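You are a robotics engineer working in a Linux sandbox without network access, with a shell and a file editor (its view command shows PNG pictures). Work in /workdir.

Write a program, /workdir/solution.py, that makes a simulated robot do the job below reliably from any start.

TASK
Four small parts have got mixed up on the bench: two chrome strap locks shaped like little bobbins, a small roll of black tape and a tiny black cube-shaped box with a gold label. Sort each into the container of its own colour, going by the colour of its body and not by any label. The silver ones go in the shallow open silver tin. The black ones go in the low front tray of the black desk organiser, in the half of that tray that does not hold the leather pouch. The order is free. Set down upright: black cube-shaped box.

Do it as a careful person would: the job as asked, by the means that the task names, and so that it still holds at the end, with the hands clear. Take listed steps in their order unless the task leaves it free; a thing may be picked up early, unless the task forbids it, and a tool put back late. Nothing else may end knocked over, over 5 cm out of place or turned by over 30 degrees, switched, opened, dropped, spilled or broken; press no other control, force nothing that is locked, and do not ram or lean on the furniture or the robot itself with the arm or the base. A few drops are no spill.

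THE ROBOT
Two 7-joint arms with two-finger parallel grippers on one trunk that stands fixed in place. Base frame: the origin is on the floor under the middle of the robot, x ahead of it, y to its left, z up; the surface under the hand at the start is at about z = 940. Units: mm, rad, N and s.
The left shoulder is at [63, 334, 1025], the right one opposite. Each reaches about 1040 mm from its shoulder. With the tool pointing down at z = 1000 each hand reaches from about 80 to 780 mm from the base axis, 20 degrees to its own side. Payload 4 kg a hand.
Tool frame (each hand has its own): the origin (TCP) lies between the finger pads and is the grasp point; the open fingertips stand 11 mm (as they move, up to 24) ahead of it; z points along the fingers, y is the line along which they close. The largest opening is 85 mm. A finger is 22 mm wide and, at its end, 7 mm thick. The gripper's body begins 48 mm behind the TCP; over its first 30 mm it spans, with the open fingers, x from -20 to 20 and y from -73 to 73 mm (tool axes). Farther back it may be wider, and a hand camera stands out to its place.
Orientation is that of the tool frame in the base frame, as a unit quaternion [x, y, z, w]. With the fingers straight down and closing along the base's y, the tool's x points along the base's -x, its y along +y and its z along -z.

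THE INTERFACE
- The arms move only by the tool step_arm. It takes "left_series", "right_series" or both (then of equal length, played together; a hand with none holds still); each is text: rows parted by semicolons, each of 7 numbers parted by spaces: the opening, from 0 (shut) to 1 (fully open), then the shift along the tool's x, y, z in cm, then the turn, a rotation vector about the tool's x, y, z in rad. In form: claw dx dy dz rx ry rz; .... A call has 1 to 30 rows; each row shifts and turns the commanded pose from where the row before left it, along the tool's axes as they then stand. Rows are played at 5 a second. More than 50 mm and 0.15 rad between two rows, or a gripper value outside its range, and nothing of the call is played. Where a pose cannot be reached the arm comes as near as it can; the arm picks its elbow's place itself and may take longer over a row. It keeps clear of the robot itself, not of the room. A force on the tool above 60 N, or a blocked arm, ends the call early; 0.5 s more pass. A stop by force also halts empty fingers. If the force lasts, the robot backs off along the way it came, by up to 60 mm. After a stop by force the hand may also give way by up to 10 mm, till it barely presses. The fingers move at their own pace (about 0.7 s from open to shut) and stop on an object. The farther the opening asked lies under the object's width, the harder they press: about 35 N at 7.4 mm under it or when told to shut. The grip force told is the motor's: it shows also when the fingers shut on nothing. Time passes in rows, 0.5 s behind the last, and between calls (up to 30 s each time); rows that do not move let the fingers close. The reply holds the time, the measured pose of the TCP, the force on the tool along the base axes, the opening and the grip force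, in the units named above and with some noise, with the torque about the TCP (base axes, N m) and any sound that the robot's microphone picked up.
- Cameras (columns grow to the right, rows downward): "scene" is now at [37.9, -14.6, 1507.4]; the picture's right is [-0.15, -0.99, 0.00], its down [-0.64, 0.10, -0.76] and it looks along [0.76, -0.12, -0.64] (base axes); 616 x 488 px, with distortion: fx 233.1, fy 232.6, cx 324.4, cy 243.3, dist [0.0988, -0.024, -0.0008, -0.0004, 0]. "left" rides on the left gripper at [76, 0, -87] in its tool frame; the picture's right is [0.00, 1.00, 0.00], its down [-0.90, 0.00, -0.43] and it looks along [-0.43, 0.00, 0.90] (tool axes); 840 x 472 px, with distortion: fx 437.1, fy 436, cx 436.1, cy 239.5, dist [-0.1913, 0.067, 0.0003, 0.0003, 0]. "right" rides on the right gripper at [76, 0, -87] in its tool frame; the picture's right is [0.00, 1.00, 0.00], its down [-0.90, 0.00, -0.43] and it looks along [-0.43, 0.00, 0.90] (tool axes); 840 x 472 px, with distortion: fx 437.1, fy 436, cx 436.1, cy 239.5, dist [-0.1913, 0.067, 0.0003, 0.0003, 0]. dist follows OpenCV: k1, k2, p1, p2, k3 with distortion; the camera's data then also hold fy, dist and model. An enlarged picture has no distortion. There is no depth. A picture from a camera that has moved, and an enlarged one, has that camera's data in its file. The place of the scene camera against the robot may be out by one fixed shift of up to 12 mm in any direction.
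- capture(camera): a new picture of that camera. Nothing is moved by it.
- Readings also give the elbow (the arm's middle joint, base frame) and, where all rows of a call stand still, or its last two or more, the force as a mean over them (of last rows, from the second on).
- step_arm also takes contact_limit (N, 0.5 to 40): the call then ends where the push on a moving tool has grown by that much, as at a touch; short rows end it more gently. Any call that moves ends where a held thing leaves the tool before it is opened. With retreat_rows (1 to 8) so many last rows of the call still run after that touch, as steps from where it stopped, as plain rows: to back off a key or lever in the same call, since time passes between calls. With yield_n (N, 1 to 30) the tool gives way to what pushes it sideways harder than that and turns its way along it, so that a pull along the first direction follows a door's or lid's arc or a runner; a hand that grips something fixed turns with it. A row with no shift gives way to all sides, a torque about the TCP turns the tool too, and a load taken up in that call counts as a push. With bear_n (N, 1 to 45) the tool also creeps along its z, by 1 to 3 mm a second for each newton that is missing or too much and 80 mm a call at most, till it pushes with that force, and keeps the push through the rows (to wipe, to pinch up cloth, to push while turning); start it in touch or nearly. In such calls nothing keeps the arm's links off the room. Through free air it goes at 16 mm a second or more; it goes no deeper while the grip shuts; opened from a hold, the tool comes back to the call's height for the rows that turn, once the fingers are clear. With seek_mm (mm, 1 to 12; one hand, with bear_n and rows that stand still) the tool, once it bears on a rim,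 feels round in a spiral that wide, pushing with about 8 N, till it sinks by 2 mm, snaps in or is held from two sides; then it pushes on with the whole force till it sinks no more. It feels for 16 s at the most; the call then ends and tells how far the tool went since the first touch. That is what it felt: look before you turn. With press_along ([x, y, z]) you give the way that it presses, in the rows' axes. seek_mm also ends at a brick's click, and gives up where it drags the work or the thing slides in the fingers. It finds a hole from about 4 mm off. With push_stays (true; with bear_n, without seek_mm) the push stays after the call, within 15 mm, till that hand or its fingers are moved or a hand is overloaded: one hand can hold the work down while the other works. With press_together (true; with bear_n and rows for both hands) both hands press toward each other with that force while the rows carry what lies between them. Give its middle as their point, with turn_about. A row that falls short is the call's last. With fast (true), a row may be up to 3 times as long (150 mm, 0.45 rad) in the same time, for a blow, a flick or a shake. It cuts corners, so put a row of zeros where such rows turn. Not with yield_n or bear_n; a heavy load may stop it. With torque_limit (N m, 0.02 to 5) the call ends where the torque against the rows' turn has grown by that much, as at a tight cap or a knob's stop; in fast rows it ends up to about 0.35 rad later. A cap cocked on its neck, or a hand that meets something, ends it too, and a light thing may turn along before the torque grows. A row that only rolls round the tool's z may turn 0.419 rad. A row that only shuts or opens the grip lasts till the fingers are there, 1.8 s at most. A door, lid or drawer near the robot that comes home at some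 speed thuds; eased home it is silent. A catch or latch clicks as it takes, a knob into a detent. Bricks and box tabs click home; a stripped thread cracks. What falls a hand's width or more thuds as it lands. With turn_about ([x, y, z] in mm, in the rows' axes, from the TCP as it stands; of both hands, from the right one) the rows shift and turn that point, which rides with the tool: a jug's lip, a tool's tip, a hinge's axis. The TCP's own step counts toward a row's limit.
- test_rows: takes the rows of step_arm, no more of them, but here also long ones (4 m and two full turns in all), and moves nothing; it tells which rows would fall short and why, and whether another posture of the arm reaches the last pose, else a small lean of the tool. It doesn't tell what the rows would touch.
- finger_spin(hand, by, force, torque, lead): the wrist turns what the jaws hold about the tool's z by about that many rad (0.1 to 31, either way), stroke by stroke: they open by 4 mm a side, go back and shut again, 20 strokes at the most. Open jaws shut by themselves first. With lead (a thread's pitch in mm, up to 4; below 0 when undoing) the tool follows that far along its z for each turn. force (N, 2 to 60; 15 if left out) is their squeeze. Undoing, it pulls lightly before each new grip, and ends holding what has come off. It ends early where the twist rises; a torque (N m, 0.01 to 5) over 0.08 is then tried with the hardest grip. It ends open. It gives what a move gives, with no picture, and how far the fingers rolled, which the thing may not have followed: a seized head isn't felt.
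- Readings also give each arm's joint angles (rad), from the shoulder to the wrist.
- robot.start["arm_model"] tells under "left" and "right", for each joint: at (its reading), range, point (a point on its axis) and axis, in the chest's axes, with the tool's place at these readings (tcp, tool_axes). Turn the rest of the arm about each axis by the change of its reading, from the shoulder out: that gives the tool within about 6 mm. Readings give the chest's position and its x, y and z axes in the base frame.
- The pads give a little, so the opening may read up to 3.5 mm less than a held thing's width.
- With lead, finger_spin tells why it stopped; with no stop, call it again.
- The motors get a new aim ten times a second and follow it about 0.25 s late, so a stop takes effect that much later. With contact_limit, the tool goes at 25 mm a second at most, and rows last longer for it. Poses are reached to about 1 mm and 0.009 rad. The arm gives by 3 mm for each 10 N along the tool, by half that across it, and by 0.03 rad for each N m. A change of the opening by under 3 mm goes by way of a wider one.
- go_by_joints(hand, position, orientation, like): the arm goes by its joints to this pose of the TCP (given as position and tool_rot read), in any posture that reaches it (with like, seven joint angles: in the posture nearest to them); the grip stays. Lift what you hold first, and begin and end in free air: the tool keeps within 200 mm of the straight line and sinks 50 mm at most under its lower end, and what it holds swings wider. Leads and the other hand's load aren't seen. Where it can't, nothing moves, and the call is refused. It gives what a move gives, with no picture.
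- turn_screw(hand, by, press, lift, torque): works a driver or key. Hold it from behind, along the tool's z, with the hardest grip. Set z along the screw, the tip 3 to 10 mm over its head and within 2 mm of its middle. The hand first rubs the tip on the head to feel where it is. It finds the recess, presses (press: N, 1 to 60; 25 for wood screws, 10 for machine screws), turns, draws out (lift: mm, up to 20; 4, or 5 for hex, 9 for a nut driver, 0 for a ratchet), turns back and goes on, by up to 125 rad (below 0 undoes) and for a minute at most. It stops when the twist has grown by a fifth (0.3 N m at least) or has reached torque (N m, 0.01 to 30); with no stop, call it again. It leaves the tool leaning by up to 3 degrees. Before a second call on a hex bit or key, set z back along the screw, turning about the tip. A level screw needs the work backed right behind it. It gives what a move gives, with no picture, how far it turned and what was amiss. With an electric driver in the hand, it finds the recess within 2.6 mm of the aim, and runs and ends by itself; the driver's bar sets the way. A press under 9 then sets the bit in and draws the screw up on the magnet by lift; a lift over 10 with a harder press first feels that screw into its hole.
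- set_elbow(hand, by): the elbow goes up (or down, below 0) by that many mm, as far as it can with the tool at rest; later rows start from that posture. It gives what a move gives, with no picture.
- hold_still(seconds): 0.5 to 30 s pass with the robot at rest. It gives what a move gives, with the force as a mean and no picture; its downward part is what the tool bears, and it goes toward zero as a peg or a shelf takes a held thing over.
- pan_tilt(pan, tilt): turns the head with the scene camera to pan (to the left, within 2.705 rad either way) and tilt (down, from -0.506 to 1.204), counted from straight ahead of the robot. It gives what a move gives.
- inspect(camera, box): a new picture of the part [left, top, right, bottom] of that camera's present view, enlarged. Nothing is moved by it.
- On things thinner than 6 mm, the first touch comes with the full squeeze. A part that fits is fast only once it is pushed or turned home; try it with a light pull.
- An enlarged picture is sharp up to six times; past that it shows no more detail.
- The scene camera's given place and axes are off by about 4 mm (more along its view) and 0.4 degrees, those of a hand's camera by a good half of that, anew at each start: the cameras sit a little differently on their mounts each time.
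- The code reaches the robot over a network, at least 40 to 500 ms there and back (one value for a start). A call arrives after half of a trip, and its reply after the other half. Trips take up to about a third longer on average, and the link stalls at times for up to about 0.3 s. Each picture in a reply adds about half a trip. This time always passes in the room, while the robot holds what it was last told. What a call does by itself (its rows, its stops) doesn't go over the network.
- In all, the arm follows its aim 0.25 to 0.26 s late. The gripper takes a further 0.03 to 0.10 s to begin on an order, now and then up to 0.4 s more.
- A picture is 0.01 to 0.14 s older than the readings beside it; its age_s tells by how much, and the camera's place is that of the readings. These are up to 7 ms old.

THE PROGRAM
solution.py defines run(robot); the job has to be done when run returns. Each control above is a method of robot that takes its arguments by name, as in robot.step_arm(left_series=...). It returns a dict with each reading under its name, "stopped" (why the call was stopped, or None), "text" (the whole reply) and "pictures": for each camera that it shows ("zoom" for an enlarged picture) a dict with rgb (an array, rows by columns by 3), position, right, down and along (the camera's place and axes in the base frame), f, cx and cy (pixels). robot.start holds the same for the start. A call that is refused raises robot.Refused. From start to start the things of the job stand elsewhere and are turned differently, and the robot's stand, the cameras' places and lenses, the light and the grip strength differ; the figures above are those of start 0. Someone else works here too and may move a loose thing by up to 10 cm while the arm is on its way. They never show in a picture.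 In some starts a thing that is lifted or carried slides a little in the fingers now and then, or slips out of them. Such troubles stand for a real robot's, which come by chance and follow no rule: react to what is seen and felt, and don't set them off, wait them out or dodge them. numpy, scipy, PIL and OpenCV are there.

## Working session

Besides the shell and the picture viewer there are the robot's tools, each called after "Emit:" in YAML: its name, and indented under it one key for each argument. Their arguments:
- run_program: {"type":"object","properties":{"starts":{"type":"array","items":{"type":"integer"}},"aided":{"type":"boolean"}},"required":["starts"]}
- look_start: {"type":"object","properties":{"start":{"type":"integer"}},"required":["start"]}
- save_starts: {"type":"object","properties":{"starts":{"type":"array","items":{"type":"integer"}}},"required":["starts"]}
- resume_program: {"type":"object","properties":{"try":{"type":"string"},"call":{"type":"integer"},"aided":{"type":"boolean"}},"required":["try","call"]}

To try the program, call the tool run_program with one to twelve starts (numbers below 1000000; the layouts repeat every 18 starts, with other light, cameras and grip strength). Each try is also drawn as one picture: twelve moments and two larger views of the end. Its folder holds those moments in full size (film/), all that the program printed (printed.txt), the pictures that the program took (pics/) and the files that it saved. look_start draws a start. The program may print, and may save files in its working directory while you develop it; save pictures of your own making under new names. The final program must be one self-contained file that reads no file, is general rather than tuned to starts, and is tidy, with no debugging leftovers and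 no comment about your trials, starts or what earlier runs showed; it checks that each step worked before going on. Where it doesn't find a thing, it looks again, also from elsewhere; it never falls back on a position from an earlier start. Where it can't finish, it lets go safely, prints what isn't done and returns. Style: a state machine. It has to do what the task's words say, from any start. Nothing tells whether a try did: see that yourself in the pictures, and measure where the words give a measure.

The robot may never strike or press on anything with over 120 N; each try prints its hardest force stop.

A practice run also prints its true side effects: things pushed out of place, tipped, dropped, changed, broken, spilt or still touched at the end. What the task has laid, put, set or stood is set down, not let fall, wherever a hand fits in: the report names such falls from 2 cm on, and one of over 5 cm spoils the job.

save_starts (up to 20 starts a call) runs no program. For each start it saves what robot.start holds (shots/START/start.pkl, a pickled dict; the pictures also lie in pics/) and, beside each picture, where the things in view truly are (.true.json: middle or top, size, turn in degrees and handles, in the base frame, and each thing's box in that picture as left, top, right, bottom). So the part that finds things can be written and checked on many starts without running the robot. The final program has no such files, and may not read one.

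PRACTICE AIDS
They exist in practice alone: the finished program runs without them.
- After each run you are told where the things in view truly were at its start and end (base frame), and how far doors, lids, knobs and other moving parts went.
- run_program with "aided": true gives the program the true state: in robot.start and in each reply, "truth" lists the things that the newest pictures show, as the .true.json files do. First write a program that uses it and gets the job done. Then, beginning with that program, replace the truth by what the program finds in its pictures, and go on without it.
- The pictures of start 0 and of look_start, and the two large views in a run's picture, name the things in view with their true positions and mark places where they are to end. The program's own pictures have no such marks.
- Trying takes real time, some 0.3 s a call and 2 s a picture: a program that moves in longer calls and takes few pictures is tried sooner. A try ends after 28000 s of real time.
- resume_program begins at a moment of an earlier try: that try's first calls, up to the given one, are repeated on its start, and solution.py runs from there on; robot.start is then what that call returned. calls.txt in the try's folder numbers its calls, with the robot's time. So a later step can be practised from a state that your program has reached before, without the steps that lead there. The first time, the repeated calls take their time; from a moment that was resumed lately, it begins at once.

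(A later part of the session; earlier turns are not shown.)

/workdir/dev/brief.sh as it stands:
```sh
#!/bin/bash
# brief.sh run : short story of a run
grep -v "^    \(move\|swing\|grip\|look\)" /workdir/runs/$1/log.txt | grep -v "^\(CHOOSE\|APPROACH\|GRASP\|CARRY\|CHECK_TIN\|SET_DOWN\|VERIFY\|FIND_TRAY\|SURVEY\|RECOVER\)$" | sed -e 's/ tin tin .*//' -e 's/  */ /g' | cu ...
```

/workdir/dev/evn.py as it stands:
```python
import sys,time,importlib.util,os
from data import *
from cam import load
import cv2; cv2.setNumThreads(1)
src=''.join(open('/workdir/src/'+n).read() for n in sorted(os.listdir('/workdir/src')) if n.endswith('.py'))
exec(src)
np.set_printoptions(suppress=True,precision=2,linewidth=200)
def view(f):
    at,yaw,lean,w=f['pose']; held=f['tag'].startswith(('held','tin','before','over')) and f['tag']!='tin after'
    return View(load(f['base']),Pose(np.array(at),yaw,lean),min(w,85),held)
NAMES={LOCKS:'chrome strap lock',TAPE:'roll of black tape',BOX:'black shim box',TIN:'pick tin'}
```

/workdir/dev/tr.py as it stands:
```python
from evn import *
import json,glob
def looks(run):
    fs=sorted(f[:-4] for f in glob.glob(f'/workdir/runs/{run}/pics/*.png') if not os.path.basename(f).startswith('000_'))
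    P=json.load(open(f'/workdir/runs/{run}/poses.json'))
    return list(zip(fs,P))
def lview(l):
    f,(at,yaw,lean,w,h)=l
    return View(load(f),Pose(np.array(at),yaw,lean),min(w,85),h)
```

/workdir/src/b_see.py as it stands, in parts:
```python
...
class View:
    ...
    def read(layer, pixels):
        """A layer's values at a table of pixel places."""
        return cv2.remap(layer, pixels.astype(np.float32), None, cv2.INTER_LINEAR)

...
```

```bash
cd /workdir; for s in 14 1 5; do echo "=== $s"; dev/brief.sh 020_start$s 115 | tail -n +3; done
```

```text
=== 14
 right tin strap lock 0.48 [ 194. -140. 940.] 0 grasp [ 194 -140 974] y0 l0 release [644 -79 978] y0 l0
   (x3)
 -> strap lock 0.67 [644.3 -81.5 944. ] 0 True
 right tin strap lock 0.56 [ 401.8 -240.2 940. ] 0 grasp [ 398 -240 975] y0 l8 release [677 -77 979] y0 l8
   (x2)
FORCED DROP strap lock at [ 646 -77 1033] y0 l8
>> Setback in CARRY: forced drop
SEARCH
   (x9)
 -> strap lock 0.51 [689.8 -66.1 944. ] 0 True
 left organiser roll of tape 0.75 [372. -98. 940.] 0 grasp [370 -98 967] y0 l14 release [759 295 975] y-0 l14
   (x2)
FORCED DROP roll of tape at [ 643 -8 1027] y-0 l14
>> Setback in CARRY: forced drop
SEARCH
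 -> roll of tape 0.75 [624.9 -17. 940. ] 0 False
 left organiser roll of tape 0.75 [624.9 -17. 940. ] 0 grasp [623 -19 967] y45 l14 release [759 295 975] y-0 l14
   (x2)
>> Setback in GRASP: the fingers missed the roll of tape
SEARCH
 -> roll of tape 0.74 [624.5 -14.2 940. ] 0 False
 left organiser roll of tape 0.74 [624.5 -14.2 940. ] 0 grasp [622 -14 967] y-15 l14 release [759 295 975] y-0 l14
   (x2)
>> Setback in GRASP: the fingers missed the roll of tape
SEARCH
 -> roll of tape 0.75 [629. -15.5 940. ] 0 False
 left organiser roll of tape 0.75 [629. -15.5 940. ] 0 grasp [627 -17 967] y45 l14 release [759 295 975] y-0 l14
   (x2)
>> Setback in GRASP: the fingers missed the roll of tape
SEARCH
 -> roll of tape 0.76 [636.7 -14.7 940. ] 0 False
 left organiser roll of tape 0.76 [636.7 -14.7 940. ] 0 grasp [634 -17 968] y45 l17 release [758 295 976] y-0 l17
   (x2)
>> Setback in GRASP: the fingers missed the roll of tape
SEARCH
 -> roll of tape 0.75 [642.7 -15. 940. ] 0 False
 left organiser roll of tape 0.75 [642.7 -15. 940. ] 0 grasp [641 -16 967] y15 l14 release [759 295 975] y-0 l14
   (x2)
>> Setback in SET_DOWN: the roll of tape finds no place to rest
SEARCH
 -> roll of tape 0.74 [643. -15.4 940. ] 0 False
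 left organiser roll of tape 0.74 [643. -15.4 940. ] 0 grasp [640 -19 968] y45 l20 release [757 295 976] y-0 l20
   (x2)
>> Setback in GRASP: the fingers missed the roll of tape
SEARCH
 -> roll of tape 0.75 [647.3 -15.1 940. ] 0 False
 left organiser roll of tape 0.75 [647.3 -15.1 940. ] 0 grasp [645 -15 967] y-15 l14 release [759 295 975] y-0 l14
   (x2)
>> Setback in GRASP: the fingers met something
SEARCH
 -> roll of tape 0.76 [647.6 -15.1 940. ] 0 False
 left organiser box 0.76 [ 469.6 -221.4 940. ] 0 grasp [ 467 -221 973] y0 l14 release [762 239 981] y-0 l14
 left organiser box 0.83 [ 467.6 -221.4 940. ] -1 grasp [ 465 -221 973] y-1 l14 release [762 239 981] y-0 l14
FORCED DROP box at [ 659 118 1036] y-0 l14
>> Setback in CARRY: forced drop
SEARCH
 -> box 0.69 [648.1 102.2 940. ] 0 False
 left organiser box 0.69 [648.1 102.2 940. ] 0 grasp [645 102 973] y0 l14 release [762 239 981] y-0 l14
 left organiser box 0.70 [650.3 102. 940. ] 0 grasp [648 102 973] y0 l14 release [762 239 981] y-0 l14
 -> box 0.76 [763.1 239. 948. ] 0 True
FINISH
>> Not done: the roll of tape was not seen in the organiser.
=== 1
 right tin strap lock 0.53 [ 259.2 -126. 940. ] 0 grasp [ 259 -126 974] y-15 l0 release [501 -91 978] y-15 l0
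   (x3)
 -> strap lock 0.63 [499.8 -91.8 944. ] 0 True
 right tin strap lock 0.64 [ 187.5 -334.3 940. ] 0 grasp [ 188 -334 974] y-15 l0 release [535 -96 978] y-15 l0
   (x3)
 -> strap lock 0.56 [534.9 -96.8 944. ] 0 True
 left organiser roll of tape 0.77 [ 330.2 -138.2 940. ] 0 grasp [ 328 -138 967] y0 l14 release [715 245 975] y-0 l1
   (x2)
FORCED DROP roll of tape at [ 508 -33 1029] y-0 l14
>> Setback in CARRY: forced drop
SEARCH
   (x12)
 -> roll of tape 0.56 [487.2 -43.6 940. ] 0 False
 left organiser roll of tape 0.56 [487.2 -43.6 940. ] 0 grasp [487 -41 967] y285 l14 release [715 245 975] y-0 l14
>> The roll of tape is not where it was seen.
SEARCH
   (x8)
 -> roll of tape 0.55 [487.2 -44. 940. ] 0 False
 left organiser roll of tape 0.55 [487.2 -44. 940. ] 0 grasp [487 -42 967] y285 l14 release [715 245 975] y-0 l14
>> The roll of tape is not where it was seen.
SEARCH
   (x8)
 -> roll of tape 0.54 [487.4 -43.9 940. ] 0 False
 left organiser roll of tape 0.54 [487.4 -43.9 940. ] 0 grasp [487 -46 967] y90 l14 release [715 245 975] y-0 l14
>> The roll of tape is not where it was seen.
SEARCH
   (x8)
 -> roll of tape 0.57 [487.2 -43.8 940. ] 0 False
 left organiser roll of tape 0.57 [487.2 -43.8 940. ] 0 grasp [488 -42 967] y255 l14 release [715 245 975] y-0 l14
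>> The roll of tape is not where it was seen.
SEARCH
   (x8)
 -> roll of tape 0.56 [487.2 -43.6 940. ] 0 False
 left organiser roll of tape 0.56 [487.2 -43.6 940. ] 0 grasp [487 -41 967] y285 l14 release [715 245 975] y-0 l14
>> The roll of tape is not where it was seen.
SEARCH
   (x8)
 -> roll of tape 0.55 [487. -43.4 940. ] 0 False
 left organiser roll of tape 0.55 [487. -43.4 940. ] 0 grasp [487 -46 967] y90 l14 release [715 245 975] y-0 l14
>> The roll of tape is not where it was seen.
SEARCH
   (x8)
 -> roll of tape 0.55 [487.6 -43.6 940. ] 0 False
 left organiser roll of tape 0.55 [487.6 -43.6 940. ] 0 grasp [486 -43 967] y-30 l14 release [715 245 975] y-0 l14
>> The roll of tape is not where it was seen.
SEARCH
   (x8)
 -> roll of tape 0.56 [487.6 -43.8 940. ] 0 False
 left organiser box 0.74 [ 418.6 -272. 940. ] -1 grasp [ 414 -272 973] y-1 l18 release [717 189 981] y-0 l18
 left organiser box 0.71 [ 423.8 -269.4 940. ] 0 grasp [ 419 -269 973] y0 l18 release [717 189 981] y-0 l18
FORCED DROP box at [ 647 -26 1035] y-0 l18
>> Setback in CARRY: forced drop
SEARCH
 -> box 0.73 [666.8 -33.7 940. ] -25 False
 left organiser box 0.73 [666.8 -33.7 940. ] -25 grasp [660 -31 973] y-25 l26 release [713 189 981] y-0 l26
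 left organiser box 0.65 [671.4 -36. 940. ] -25 grasp [665 -33 973] y-25 l26 release [713 189 981] y-0 l26
 -> box 0.76 [717. 189.9 948. ] 0 True
FINISH
>> Not done: the roll of tape was not seen in the organiser.
=== 5
 right tin strap lock 0.60 [ 491.8 -188. 940. ] 0 grasp [ 492 -188 974] y-15 l0 release [634 -64 978] y0 l0
   (x2)
FAKE TIN SHIFT [ 9. 36. 0.]
 right tin strap lock 0.56 [ 493.3 -187.5 940. ] 0 grasp [ 493 -188 974] y-15 l0 release [636 -64 978] y0 l0
   (x2)
 -> strap lock 0.63 [633.8 -64.2 944. ] 0 True
 right tin strap lock 0.63 [ 334.2 -292.1 940. ] 0 grasp [ 331 -292 975] y0 l8 release [667 -64 979] y0 l8
   (x3)
 -> strap lock 0.61 [670. -64.8 944. ] 0 True
 left organiser roll of tape 0.80 [ 230. -307.6 940. ] 0 grasp [ 228 -308 967] y0 l14 release [711 299 975] y-1 l14
>> Setback in APPROACH: the left arm fell short
SEARCH
 -> roll of tape 0.81 [ 230.6 -306.8 940. ] 0 False
 left organiser roll of tape 0.81 [ 230.6 -306.8 940. ] 0 grasp [ 229 -306 967] y-30 l14 release [711 299 975] y-1 
   (x2)
FORCED DROP roll of tape at [ 529 -3 1029] y-14 l14
>> Setback in CARRY: forced drop
SEARCH
 -> roll of tape 0.82 [539. -29.9 940. ] 0 False
 left organiser roll of tape 0.82 [539. -29.9 940. ] 0 grasp [538 -32 967] y60 l14 release [711 299 975] y-1 l14
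   (x2)
 -> roll of tape 0.77 [714.8 299. 948. ] 0 True
 left organiser box 0.79 [ 419.6 -220. 940. ] 0 grasp [ 417 -220 973] y0 l14 release [714 243 981] y-1 l14
 left organiser box 0.84 [ 418.8 -220.4 940. ] 0 grasp [ 416 -220 973] y0 l14 release [714 243 981] y-1 l14
FORCED DROP box at [ 523 -104 1032] y-0 l14
>> Setback in CARRY: forced drop
SEARCH
 -> box(lying) 0.77 [541. -56.1 940. ] -14 False
 left None box(lying) 0.77 [541. -56.1 940. ] -14 grasp [541 -56 971] y-14 l0 release [ 360 -110 971] y-15 l0
 left None box(lying) 0.83 [541.4 -57.1 940. ] -14 grasp [541 -57 971] y-14 l0 release [ 360 -110 971] y-15 l0
 -> box(lying) 71.11 [ 360. -110. 940.] -15 False
 right None box(lying) 71.11 [ 360. -110. 940.] -15 grasp [ 376 -114 972] y-15 l-45 release [ 347 -106 972] y-15 l4
 right None box(lying) 0.73 [ 360.4 -111. 940. ] -17 grasp [ 376 -116 972] y-17 l-45 release [ 347 -106 972] y-15 l
 -> box 90.00 [ 360. -110. 940.] -15 False
 left organiser box 90.00 [ 360. -110. 940.] -15 grasp [ 357 -109 973] y-15 l14 release [714 243 981] y-1 l14
>> Setback in APPROACH: the right arm fell short
>> Setback in RECOVER: the right arm fell short
   (x16)
FINISH
>> Setback in FINISH: the right arm fell short
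>> Not done: the box was not seen in the organiser.
```

```bash
cd /workdir; echo "== 14"; grep -A3 "^GRASP" runs/020_start14/log.txt | grep "grip left" | cut -c1-110 | head -20; grep -A14 "^SET_DOWN" runs/020_start14/log.txt | sed -n '/left/p' | head -14 | cut -c1-125; echo "== 5"; grep -B2 -A3 "APPROACH: the left arm fell short" runs/020_start5/log.txt | cut -c1-220;  grep -B8 -A8 "APPROACH: the right arm fell short" runs/020_start5/log.txt | cut -c1-200
cd dev; python3 - <<'E'
from tr import *
from PIL import Image
import re
def idx(run,pat,k=0):
    t=open(f'/workdir/runs/{run}/log.txt').read()
    i=[m.start() for m in re.finditer(pat,t)][k]
    return int(re.findall(r'look #(\d+)',t[:i])[-1])
W=Image.new('RGB',(1260,708))
for k,(run,pat,n,d) in enumerate((('020_start14','fingers missed',0,-1),('020_start14','fingers missed',1,-1),('020_start1','-> roll of tape 0.56',0,0),('020_start1','not where',2,0))):
    L=looks(run); W.paste(Image.open(L[idx(run,pat,n)-1+d][0]+'.png').resize((630,354)),(630*(k%2),354*(k//2)))
W.save('/tmp/a.png')
E
```

```text
== 14
    grip left t=135.0 goal (38,) at [364 -97 966] y-0 l14 w 49.9 g 21.9 F [0.1, 0.9, -0.1] q [ 0.76  0.55 -0.5
    grip left t=164.0 goal (38,) at [623 -23 982] y45 l14 w 39.9 g 2.6 F [1.9, -3.0, 7.5] q [0.7  0.93 0.09 0.
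    grip left t=190.3 goal (38,) at [619 -11 981] y-15 l14 w 39.2 g 1.6 F [-0.3, -1.0, 6.1] q [ 0.49  0.72 -0.
    grip left t=214.3 goal (38,) at [631 -23 981] y45 l14 w 40.0 g 5.5 F [0.5, -5.2, 14.0] q [0.67 0.92 0.05 0
    grip left t=216.0 goal (76,) at [631 -24 981] y45 l14 w 75.9 g 0.0 F [0.5, 0.0, 0.1] q [0.67 0.92 0.05 0.6
    grip left t=239.2 goal (38,) at [636 -24 980] y45 l17 w 41.7 g 6.6 F [0.6, -6.5, 11.6] q [0.7  0.94 0.04 0
    grip left t=241.4 goal (76,) at [636 -25 982] y45 l17 w 75.7 g 0.1 F [0.8, 0.4, -0.5] q [0.7  0.94 0.04 0.
    grip left t=268.6 goal (38,) at [641 -16 968] y15 l14 w 52.5 g 21.7 F [0.1, -0.1, 1.6] q [ 0.6   0.84 -0.0
    grip left t=332.8 goal (38,) at [643 -22 980] y45 l20 w 44.3 g 11.2 F [0.1, -5.8, 14.0] q [0.73 0.95 0.11 
    grip left t=334.9 goal (76,) at [643 -23 982] y44 l20 w 75.9 g 0.1 F [-0.1, 0.4, 0.7] q [0.73 0.94 0.11 0.
    grip left t=379.8 goal (21,) at [ 464 -221  973] y-2 l14 w 32.3 g 21.8 F [0.3, -0.2, 0.3] q [ 0.99  0.89 -
    grip left t=409.0 goal (21,) at [648 102 972] y0 l14 w 33.1 g 21.6 F [0.0, -0.8, 0.6] q [ 0.39  0.66 -0.06
    move left t=278.0 goal [758 295 989] y-0 l14 at [ 759  296 1012] y-0 l14 w 52.5 g 22.0 F [0.0, 0.1, -0.1] q [-0.    0.84 
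    move left t=279.1 goal [ 759  296 1031] y-0 l14 at [ 758  296 1033] y-0 l14 w 52.5 g 21.8 F [-0.3, -0.5, -1.4] q [-0.    
    move left t=281.3 goal [762 295 989] y-0 l14 at [ 762  296 1012] y-0 l14 w 52.5 g 21.7 F [-0.1, 0.6, 0.2] q [-0.    0.85 
    move left t=282.4 goal [ 762  296 1031] y-0 l14 at [ 762  295 1031] y-0 l14 w 52.5 g 21.7 F [-0.8, 0.2, -1.1] q [-0.    0
    move left t=284.6 goal [754 295 989] y-0 l14 at [ 756  295 1012] y-0 l14 w 52.5 g 21.6 F [0.4, 0.3, 0.7] q [-0.02  0.83 -
    move left t=285.7 goal [ 756  295 1031] y-0 l14 at [ 756  295 1030] y-0 l14 w 52.5 g 21.9 F [-0.4, -0.1, -0.6] q [-0.    
    move left t=288.2 goal [758 301 989] y-0 l14 at [ 758  301 1012] y-0 l14 w 52.5 g 21.5 F [0.7, 0.2, -0.1] q [-0.02  0.83 
    move left t=289.4 goal [ 758  301 1031] y-0 l14 at [ 757  301 1032] y-0 l13 w 52.5 g 21.7 F [0.2, -0.1, -0.7] q [-0.02  0
    move left t=292.1 goal [758 289 989] y-0 l14 at [ 759  290 1011] y-0 l14 w 52.5 g 21.5 F [-0.8, 0.9, 0.2] q [-0.    0.85 
    move left t=293.2 goal [ 759  290 1031] y-0 l14 at [ 759  288 1032] y-0 l14 w 52.5 g 21.4 F [0.4, -0.3, -0.8] q [ 0.    0
    grip left t=294.1 goal (38.0,) at [ 759  288 1032] y-0 l14 w 52.5 g 21.2 F [0.2, 0.1, -0.2] q [ 0.    0.85 -0.2   0.64  0
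    move left t=300.4 goal [634 -16 997] y15 l14 at [ 636  -17 1000] y15 l14 w 52.5 g 21.8 F [0.1, 0.2, -1.1] q [ 0.6   0.83 
    move left t=418.0 goal [762 239 995] y-0 l14 at [762 239 994] y-0 l14 w 33.1 g 22.0 F [0.4, 0.3, 0.4] q [ 0.11  0.86 -0.0
    move left t=421.0 goal [762 239 969] y-0 l14 at [764 239 978] y-0 l14 w 33.1 g 21.7 F [-0.3, -0.6, 0.8] q [ 0.11  0.87 -0
== 5
    swing right t=96.6 goal [ 250 -680 1170] y-85 l0 at [ 250 -680 1170] y-85 l-0 w 85.2 g 0.1 F [0.2, -0.2, 0.5] q [-1.06  0.21  0.02  1.23 -0.    1.71  2.74] 
    move left t=100.8 goal [ 210 -308 1040] y0 l14 at [ 208 -303 1052] y0 l14 w 76.6 g 0.0 F [-1.1, -0.6, -0.2] q [ 1.36  0.95 -0.52  0.42  0.68  1.82  1.63] 
>> Setback in APPROACH: the left arm fell short
RECOVER
    grip left t=101.7 goal (76,) at [ 209 -303 1052] y0 l14 w 76.6 g 0.0 F [-0.6, 0.8, 0.3] q [ 1.35  0.94 -0.52  0.43  0.68  1.81  1.63] 
    move left t=102.5 goal [ 207 -303 1062] y0 l14 at [ 209 -303 1052] y0 l14 w 76.6 g 0.0 F [-0.2, 0.5, 0.3] q [ 1.35  0.94 -0.52  0.43  0.68  1.81  1.63] 
    grip right t=254.4 goal (41.2,) at [ 346 -106  978] y-15 l45 w 41.1 g 0.0 F [0.1, 0.1, 0.5] q [ 1.17  0.22 -0.16  2.22  1.02  1.03  0.85] 
    move right t=255.2 goal [ 346 -106  992] y-15 l45 at [ 347 -107  991] y-15 l45 w 41.1 g 0.1 F [0.2, 0.0, 0.4] q [ 1.16  0.18 -0.17  2.2   0.99  1.06  0.91] 
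VERIFY
  -> box 90.00 [ 360. -110.  940.] -15 False tin tin 0.73 [652.7 -63.8 940. ] -1
CHOOSE
   left organiser box 90.00 [ 360. -110.  940.] -15 grasp [ 357 -109  973] y-15 l14 release [714 243 981] y-1 l14
APPROACH
    move right t=256.9 goal [ 420 -300 1150] y-15 l0 at [ 230  -77 1109] y-15 l45 w 85.2 g 0.0 F [0.4, 1.0, 0.6] q [ 1.36  0.06 -0.36  1.89  0.73  1.57  1.02] 
>> Setback in APPROACH: the right arm fell short
RECOVER
    grip right t=257.8 goal (85.0,) at [ 231  -77 1109] y-15 l45 w 85.2 g 0.0 F [0.4, -0.2, -0.6] q [ 1.36  0.06 -0.36  1.89  0.73  1.57  1.01] 
    move right t=258.7 goal [ 210  -71 1131] y-15 l45 at [ 231  -77 1109] y-15 l45 w 85.2 g 0.1 F [-0.7, -0.7, 0.1] q [ 1.36  0.06 -0.36  1.89  0.73  1.57  1.01] 
>> Setback in RECOVER: the right arm fell short
RECOVER
    grip right t=259.6 goal (85.0,) at [ 231  -77 1109] y-15 l45 w 85.2 g 0.0 F [-0.6, -0.8, 0.3] q [ 1.36  0.06 -0.36  1.89  0.73  1.57  1.01] 
    move right t=260.5 goal [ 210  -71 1131] y-15 l45 at [ 231  -77 1109] y-15 l45 w 85.2 g 0.0 F [1.8, 0.7, -0.1] q [ 1.36  0.06 -0.36  1.89  0.73  1.57  1.01] 
>> Setback in RECOVER: the right arm fell short
```

View /tmp/a.png

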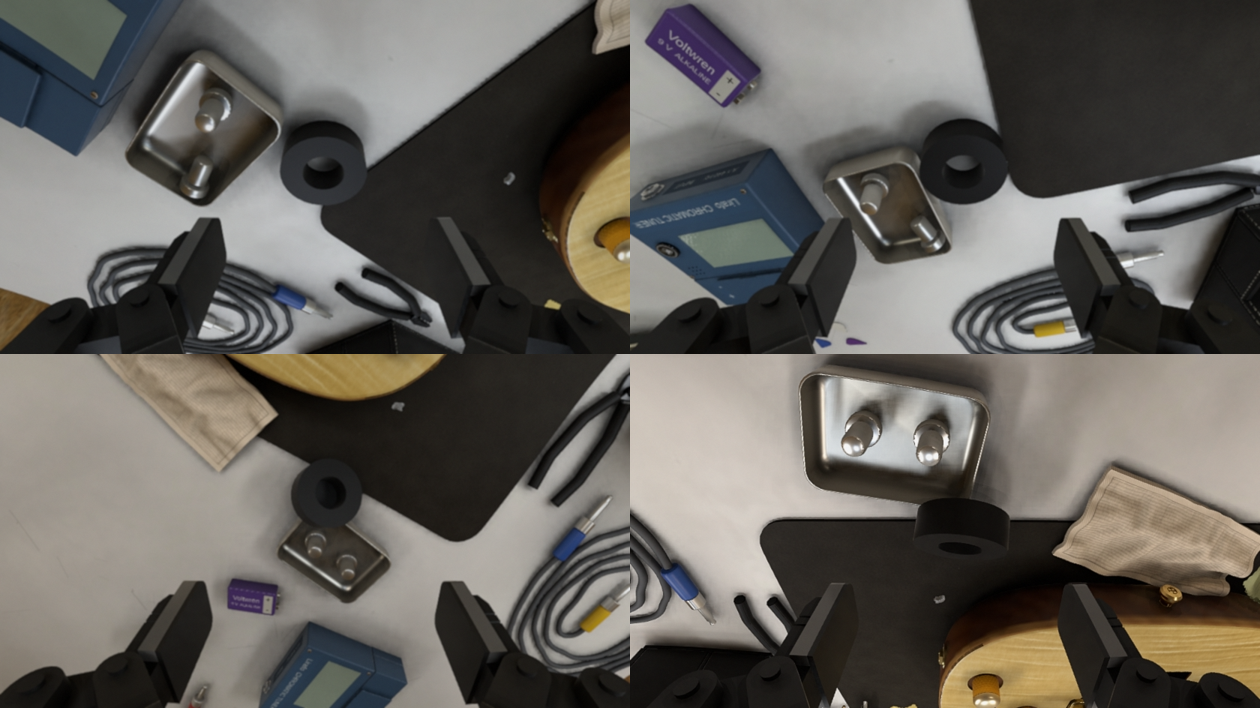

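```bash
cd /workdir; for s in 2 6; do echo "=== $s"; dev/brief.sh 020_start$s 125 | tail -n +3 | grep -v "^SEARCH\|^   (x" | sed -e 's/strap lock/lock/; s/Setback in //' ; done
```

```text
=== 2
 right tin lock 0.55 [ 341.5 -217.5 940. ] 0 grasp [ 338 -218 975] y0 l8 release [ 687 -130 979] y0 l8
FORCED DROP lock at [ 450 -148 1033] y0 l8
>> CARRY: forced drop
 -> lock 0.47 [ 399.8 -178.8 940. ] 0 False
 right tin lock 0.47 [ 399.8 -178.8 940. ] 0 grasp [ 396 -179 975] y0 l8 release [ 687 -130 979] y0 l8
>> GRASP: the fingers missed the lock
 -> lock 0.48 [ 401.1 -179.5 940. ] 0 False
 right tin lock 0.48 [ 401.1 -179.5 940. ] 0 grasp [ 398 -178 975] y-30 l8 release [ 687 -130 979] y0 l8
>> GRASP: the fingers missed the lock
 -> lock 0.49 [ 399.6 -181.5 940. ] 0 False
 right tin lock 0.49 [ 399.6 -181.5 940. ] 0 grasp [ 398 -179 975] y-60 l8 release [ 687 -130 979] y0 l8
>> The lock is not where it was seen.
 -> lock 0.51 [ 399.7 -180.1 940. ] 0 False
 right tin lock 0.51 [ 399.7 -180.1 940. ] 0 grasp [ 400 -177 975] y-90 l8 release [ 687 -130 979] y0 l8
>> The lock is not where it was seen.
 -> lock 0.49 [ 399.7 -181.2 940. ] 0 False
 right tin lock 0.49 [ 399.7 -181.2 940. ] 0 grasp [ 401 -178 975] y-120 l8 release [ 687 -130 979] y0 l8
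>> The lock is not where it was seen.
 -> lock(lying) 0.56 [ 402.8 -175.7 940. ] -174 False
 right tin lock(lying) 0.56 [ 402.8 -175.7 940. ] -174 grasp [ 406 -175 968] y-174 l8 release [ 687 -130 972] y0 l8
FAKE TIN SHIFT [-32. 69. 0.]
 right tin lock(lying) 0.41 [ 409.8 -177.2 940. ] -180 grasp [ 413 -177 968] y-180 l8 release [ 688 -129 972] y0 l8
>> The lock does not show in the tin.
 -> lock(lying) 0.41 [ 691.8 -129.4 944. ] -180 False
 -> lock(lying) 0.41 [ 691.8 -129.4 944. ] -180 False
 right tin lock 0.63 [ 333.7 -295.3 940. ] 0 grasp [ 330 -295 975] y0 l8 release [ 688 -127 979] y0 l8
>> SET_DOWN: the lock finds no place to rest
 -> lock 0.66 [ 335.8 -292.2 940. ] 0 False
 right tin lock 0.66 [ 335.8 -292.2 940. ] 0 grasp [ 333 -290 975] y-45 l8 release [ 688 -127 979] y0 l8
>> CARRY: stopped in row 8 (right hand): the held thing left the tool; the commanded pose is now the measured one
 -> lock 0.43 [ 346.1 -265.3 940. ] 0 False
 right tin lock 0.43 [ 346.1 -265.3 940. ] 0 grasp [ 343 -265 975] y0 l8 release [ 688 -127 979] y0 l8
>> GRASP: the fingers missed the lock
 -> lock(lying) 0.58 [ 349.6 -270.6 940. ] -184 False
 right tin lock(lying) 0.58 [ 349.6 -270.6 940. ] -184 grasp [ 353 -271 968] y-184 l8 release [ 688 -127 972] y0 l8
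>> SET_DOWN: the lock finds no place to rest
 -> lock(lying) 0.58 [ 349.8 -266.3 940. ] -183 False
 right tin lock(lying) 0.58 [ 349.8 -266.3 940. ] -183 grasp [ 346 -266 968] y-3 l8 release [ 684 -130 972] y0 l8
>> CARRY: stopped in row 14 (right hand): the held thing left the tool; the commanded pose is now the measured one
 -> lock(lying) 0.46 [ 548.1 -124.3 940. ] 1 False
 right tin lock(lying) 0.46 [ 548.1 -124.3 940. ] 1 grasp [ 545 -124 968] y1 l8 release [ 684 -130 972] y0 l8
>> GRASP: the fingers met something
 -> lock(lying) 0.49 [ 548. -124.7 940. ] 0 False
 right tin lock(lying) 0.49 [ 548. -124.7 940. ] 0 grasp [ 551 -125 968] y-180 l8 release [ 684 -130 972] y0 l8
>> GRASP: the fingers met something
 -> lock(lying) 0.48 [ 548.4 -124.4 940. ] 0 False
 right tin lock(lying) 0.48 [ 548.4 -124.4 940. ] 0 grasp [ 552 -124 968] y-180 l8 release [ 684 -130 972] y0 l8
>> GRASP: the fingers met something
 -> lock(lying) 0.48 [ 548.1 -124.3 940. ] 3 False
 left organiser roll of tape 0.79 [ 272. -268.4 940. ] 0 grasp [ 270 -268 967] y0 l14 release [765 249 975] y-1 l14
FORCED DROP roll of tape at [ 644 50 1031] y-0 l14
>> CARRY: forced drop
 -> roll of tape 0.94 [638.6 42.2 940. ] 0 False
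 left organiser roll of tape 0.94 [638.6 42.2 940. ] 0 grasp [637 40 967] y60 l14 release [765 249 975] y-1 l14
 -> roll of tape 0.75 [765. 248.2 948. ] 0 True
 left organiser box 0.76 [ 468. -270. 940.] 0 grasp [ 462 -270 973] y0 l22 release [765 193 981] y-1 l22
 left organiser box 0.84 [ 472.6 -270.4 940. ] 0 grasp [ 467 -270 973] y0 l22 release [765 193 981] y-1 l22
FORCED DROP box at [ 463 -252 1032] y0 l22
>> CARRY: forced drop
 -> box 0.82 [ 451.1 -268.9 940. ] 0 False
 left organiser box 0.82 [ 451.1 -268.9 940. ] 0 grasp [ 445 -269 973] y0 l22 release [765 193 981] y-1 l22
 left organiser box 0.85 [ 450.7 -269.7 940. ] -1 grasp [ 445 -270 973] y-1 l22 release [765 193 981] y-1 l22
 -> box 0.81 [772.4 192.3 948. ] 0 True
FINISH
>> Not done: the lock was not seen in the tin.
=== 6
 right tin lock 0.59 [ 461.2 -186. 940. ] 0 grasp [ 454 -186 976] y0 l16 release [699 -72 980] y0 l16
FORCED DROP lock at [ 641 -62 1034] y0 l16
>> CARRY: forced drop
 -> lock(lying) 0.47 [575.6 -1.6 940. ] -110 False
 left tin lock(lying) 0.47 [575.6 -1.6 940. ] -110 grasp [581 13 968] y250 l40 release [705 -54 972] y270 l40
>> GRASP: the fingers met something
 -> lock(lying) 0.43 [5.755e+02 2.000e-01 9.400e+02] -106 False
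 left tin lock(lying) 0.43 [5.755e+02 2.000e-01 9.400e+02] -106 grasp [580 15 968] y254 l40 release [705 -54 972] y270 
>> GRASP: the fingers met something
 -> lock(lying) 0.43 [ 5.754e+02 -1.000e-01 9.400e+02] -106 False
 left tin lock(lying) 0.43 [ 5.754e+02 -1.000e-01 9.400e+02] -106 grasp [580 15 968] y254 l40 release [705 -54 972] y27
>> GRASP: the fingers met something
 -> lock(lying) 0.43 [ 5.755e+02 -2.000e-01 9.400e+02] -106 False
 left tin lock(lying) 0.43 [ 5.755e+02 -2.000e-01 9.400e+02] -106 grasp [580 15 968] y254 l40 release [705 -54 972] y27
FAKE TIN SHIFT [-61. -56. 0.]
>> CARRY: there is no way within reach
 -> lock(lying) 0.45 [ 5.772e+02 -8.000e-01 9.400e+02] -108 False
 right tin lock(lying) 0.45 [ 5.772e+02 -8.000e-01 9.400e+02] -108 grasp [577 -1 967] y-108 l0 release [ 643 -124 971] 
>> The lock is not where it was seen.
 -> lock(lying) 0.51 [576.8 -3.6 940. ] -113 False
 right tin lock(lying) 0.51 [576.8 -3.6 940. ] -113 grasp [577 -4 967] y-113 l0 release [ 643 -124 971] y-150 l0
>> GRASP: the fingers missed the lock
 -> lock(lying) 0.53 [576.9 -5.3 940. ] -108 False
 right tin lock(lying) 0.53 [576.9 -5.3 940. ] -108 grasp [577 -5 967] y-108 l0 release [ 643 -124 971] y-150 l0
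>> APPROACH: the place of the lock stays unsure
 -> lock(lying) 0.54 [576.6 -4.5 940. ] -113 False
 right tin lock 0.60 [380. -61.5 940. ] 0 grasp [380 -62 974] y-150 l0 release [ 643 -124 978] y-150 l0
FORCED DROP lock at [ 434 -53 1032] y-150 l0
>> CARRY: forced drop
 -> lock 0.48 [393.4 -24.9 940. ] 0 False
 right tin lock 0.48 [393.4 -24.9 940. ] 0 grasp [393 -25 974] y-105 l0 release [ 643 -124 978] y-150 l0
>> The lock is not where it was seen.
 -> lock 0.48 [393.7 -25. 940. ] 0 False
 right tin lock 0.48 [393.7 -25. 940. ] 0 grasp [387 -23 976] y-15 l16 release [699 -69 980] y0 l16
>> The lock is not where it was seen.
 -> lock 0.49 [393.6 -24.8 940. ] 0 False
 right tin lock 0.49 [393.6 -24.8 940. ] 0 grasp [389 -20 976] y-45 l16 release [698 -69 980] y0 l16
>> The lock is not where it was seen.
 -> lock 0.48 [393.7 -24.7 940. ] 0 False
 right tin lock 0.48 [393.7 -24.7 940. ] 0 grasp [385 -30 976] y30 l24 release [695 -73 980] y15 l24
>> The lock is not where it was seen.
 -> lock 0.48 [393.7 -24.7 940. ] 0 False
 right tin lock 0.48 [393.7 -24.7 940. ] 0 grasp [400 -23 976] y-165 l16 release [699 -70 980] y0 l16
>> The lock is not where it was seen.
 -> lock 0.49 [393.5 -24.8 940. ] 0 False
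 right tin lock 0.49 [393.5 -24.8 940. ] 0 grasp [403 -27 976] y-195 l24 release [695 -72 980] y15 l24
 -> lock 0.56 [726.9 -64.7 944. ] 0 True
 left organiser roll of tape 0.80 [ 335.6 -147.4 940. ] 0 grasp [ 332 -147 968] y0 l17 release [809 297 976] y-1 l17
FORCED DROP roll of tape at [ 566 -58 1028] y-0 l17
>> CARRY: forced drop
 -> roll of tape 0.79 [551. -63. 940.] 0 False
 left organiser roll of tape 0.79 [551. -63. 940.] 0 grasp [548 -62 968] y-15 l17 release [809 297 976] y-1 l17
 -> roll of tape 0.69 [812.9 296.5 948. ] 0 True
 left organiser box 0.80 [ 518.2 -223. 940. ] -1 grasp [ 512 -223 973] y-1 l22 release [810 241 981] y-1 l22
 left organiser box 0.81 [ 520.2 -219.4 940. ] -1 grasp [ 514 -219 973] y-1 l22 release [810 241 981] y-1 l22
FORCED DROP box at [ 744 215 1037] y-1 l22
>> CARRY: forced drop
 -> box 0.81 [ 520.2 -219.4 940. ] -1 False
FINISH
>> Not done: the lock was not seen in the tin.
```

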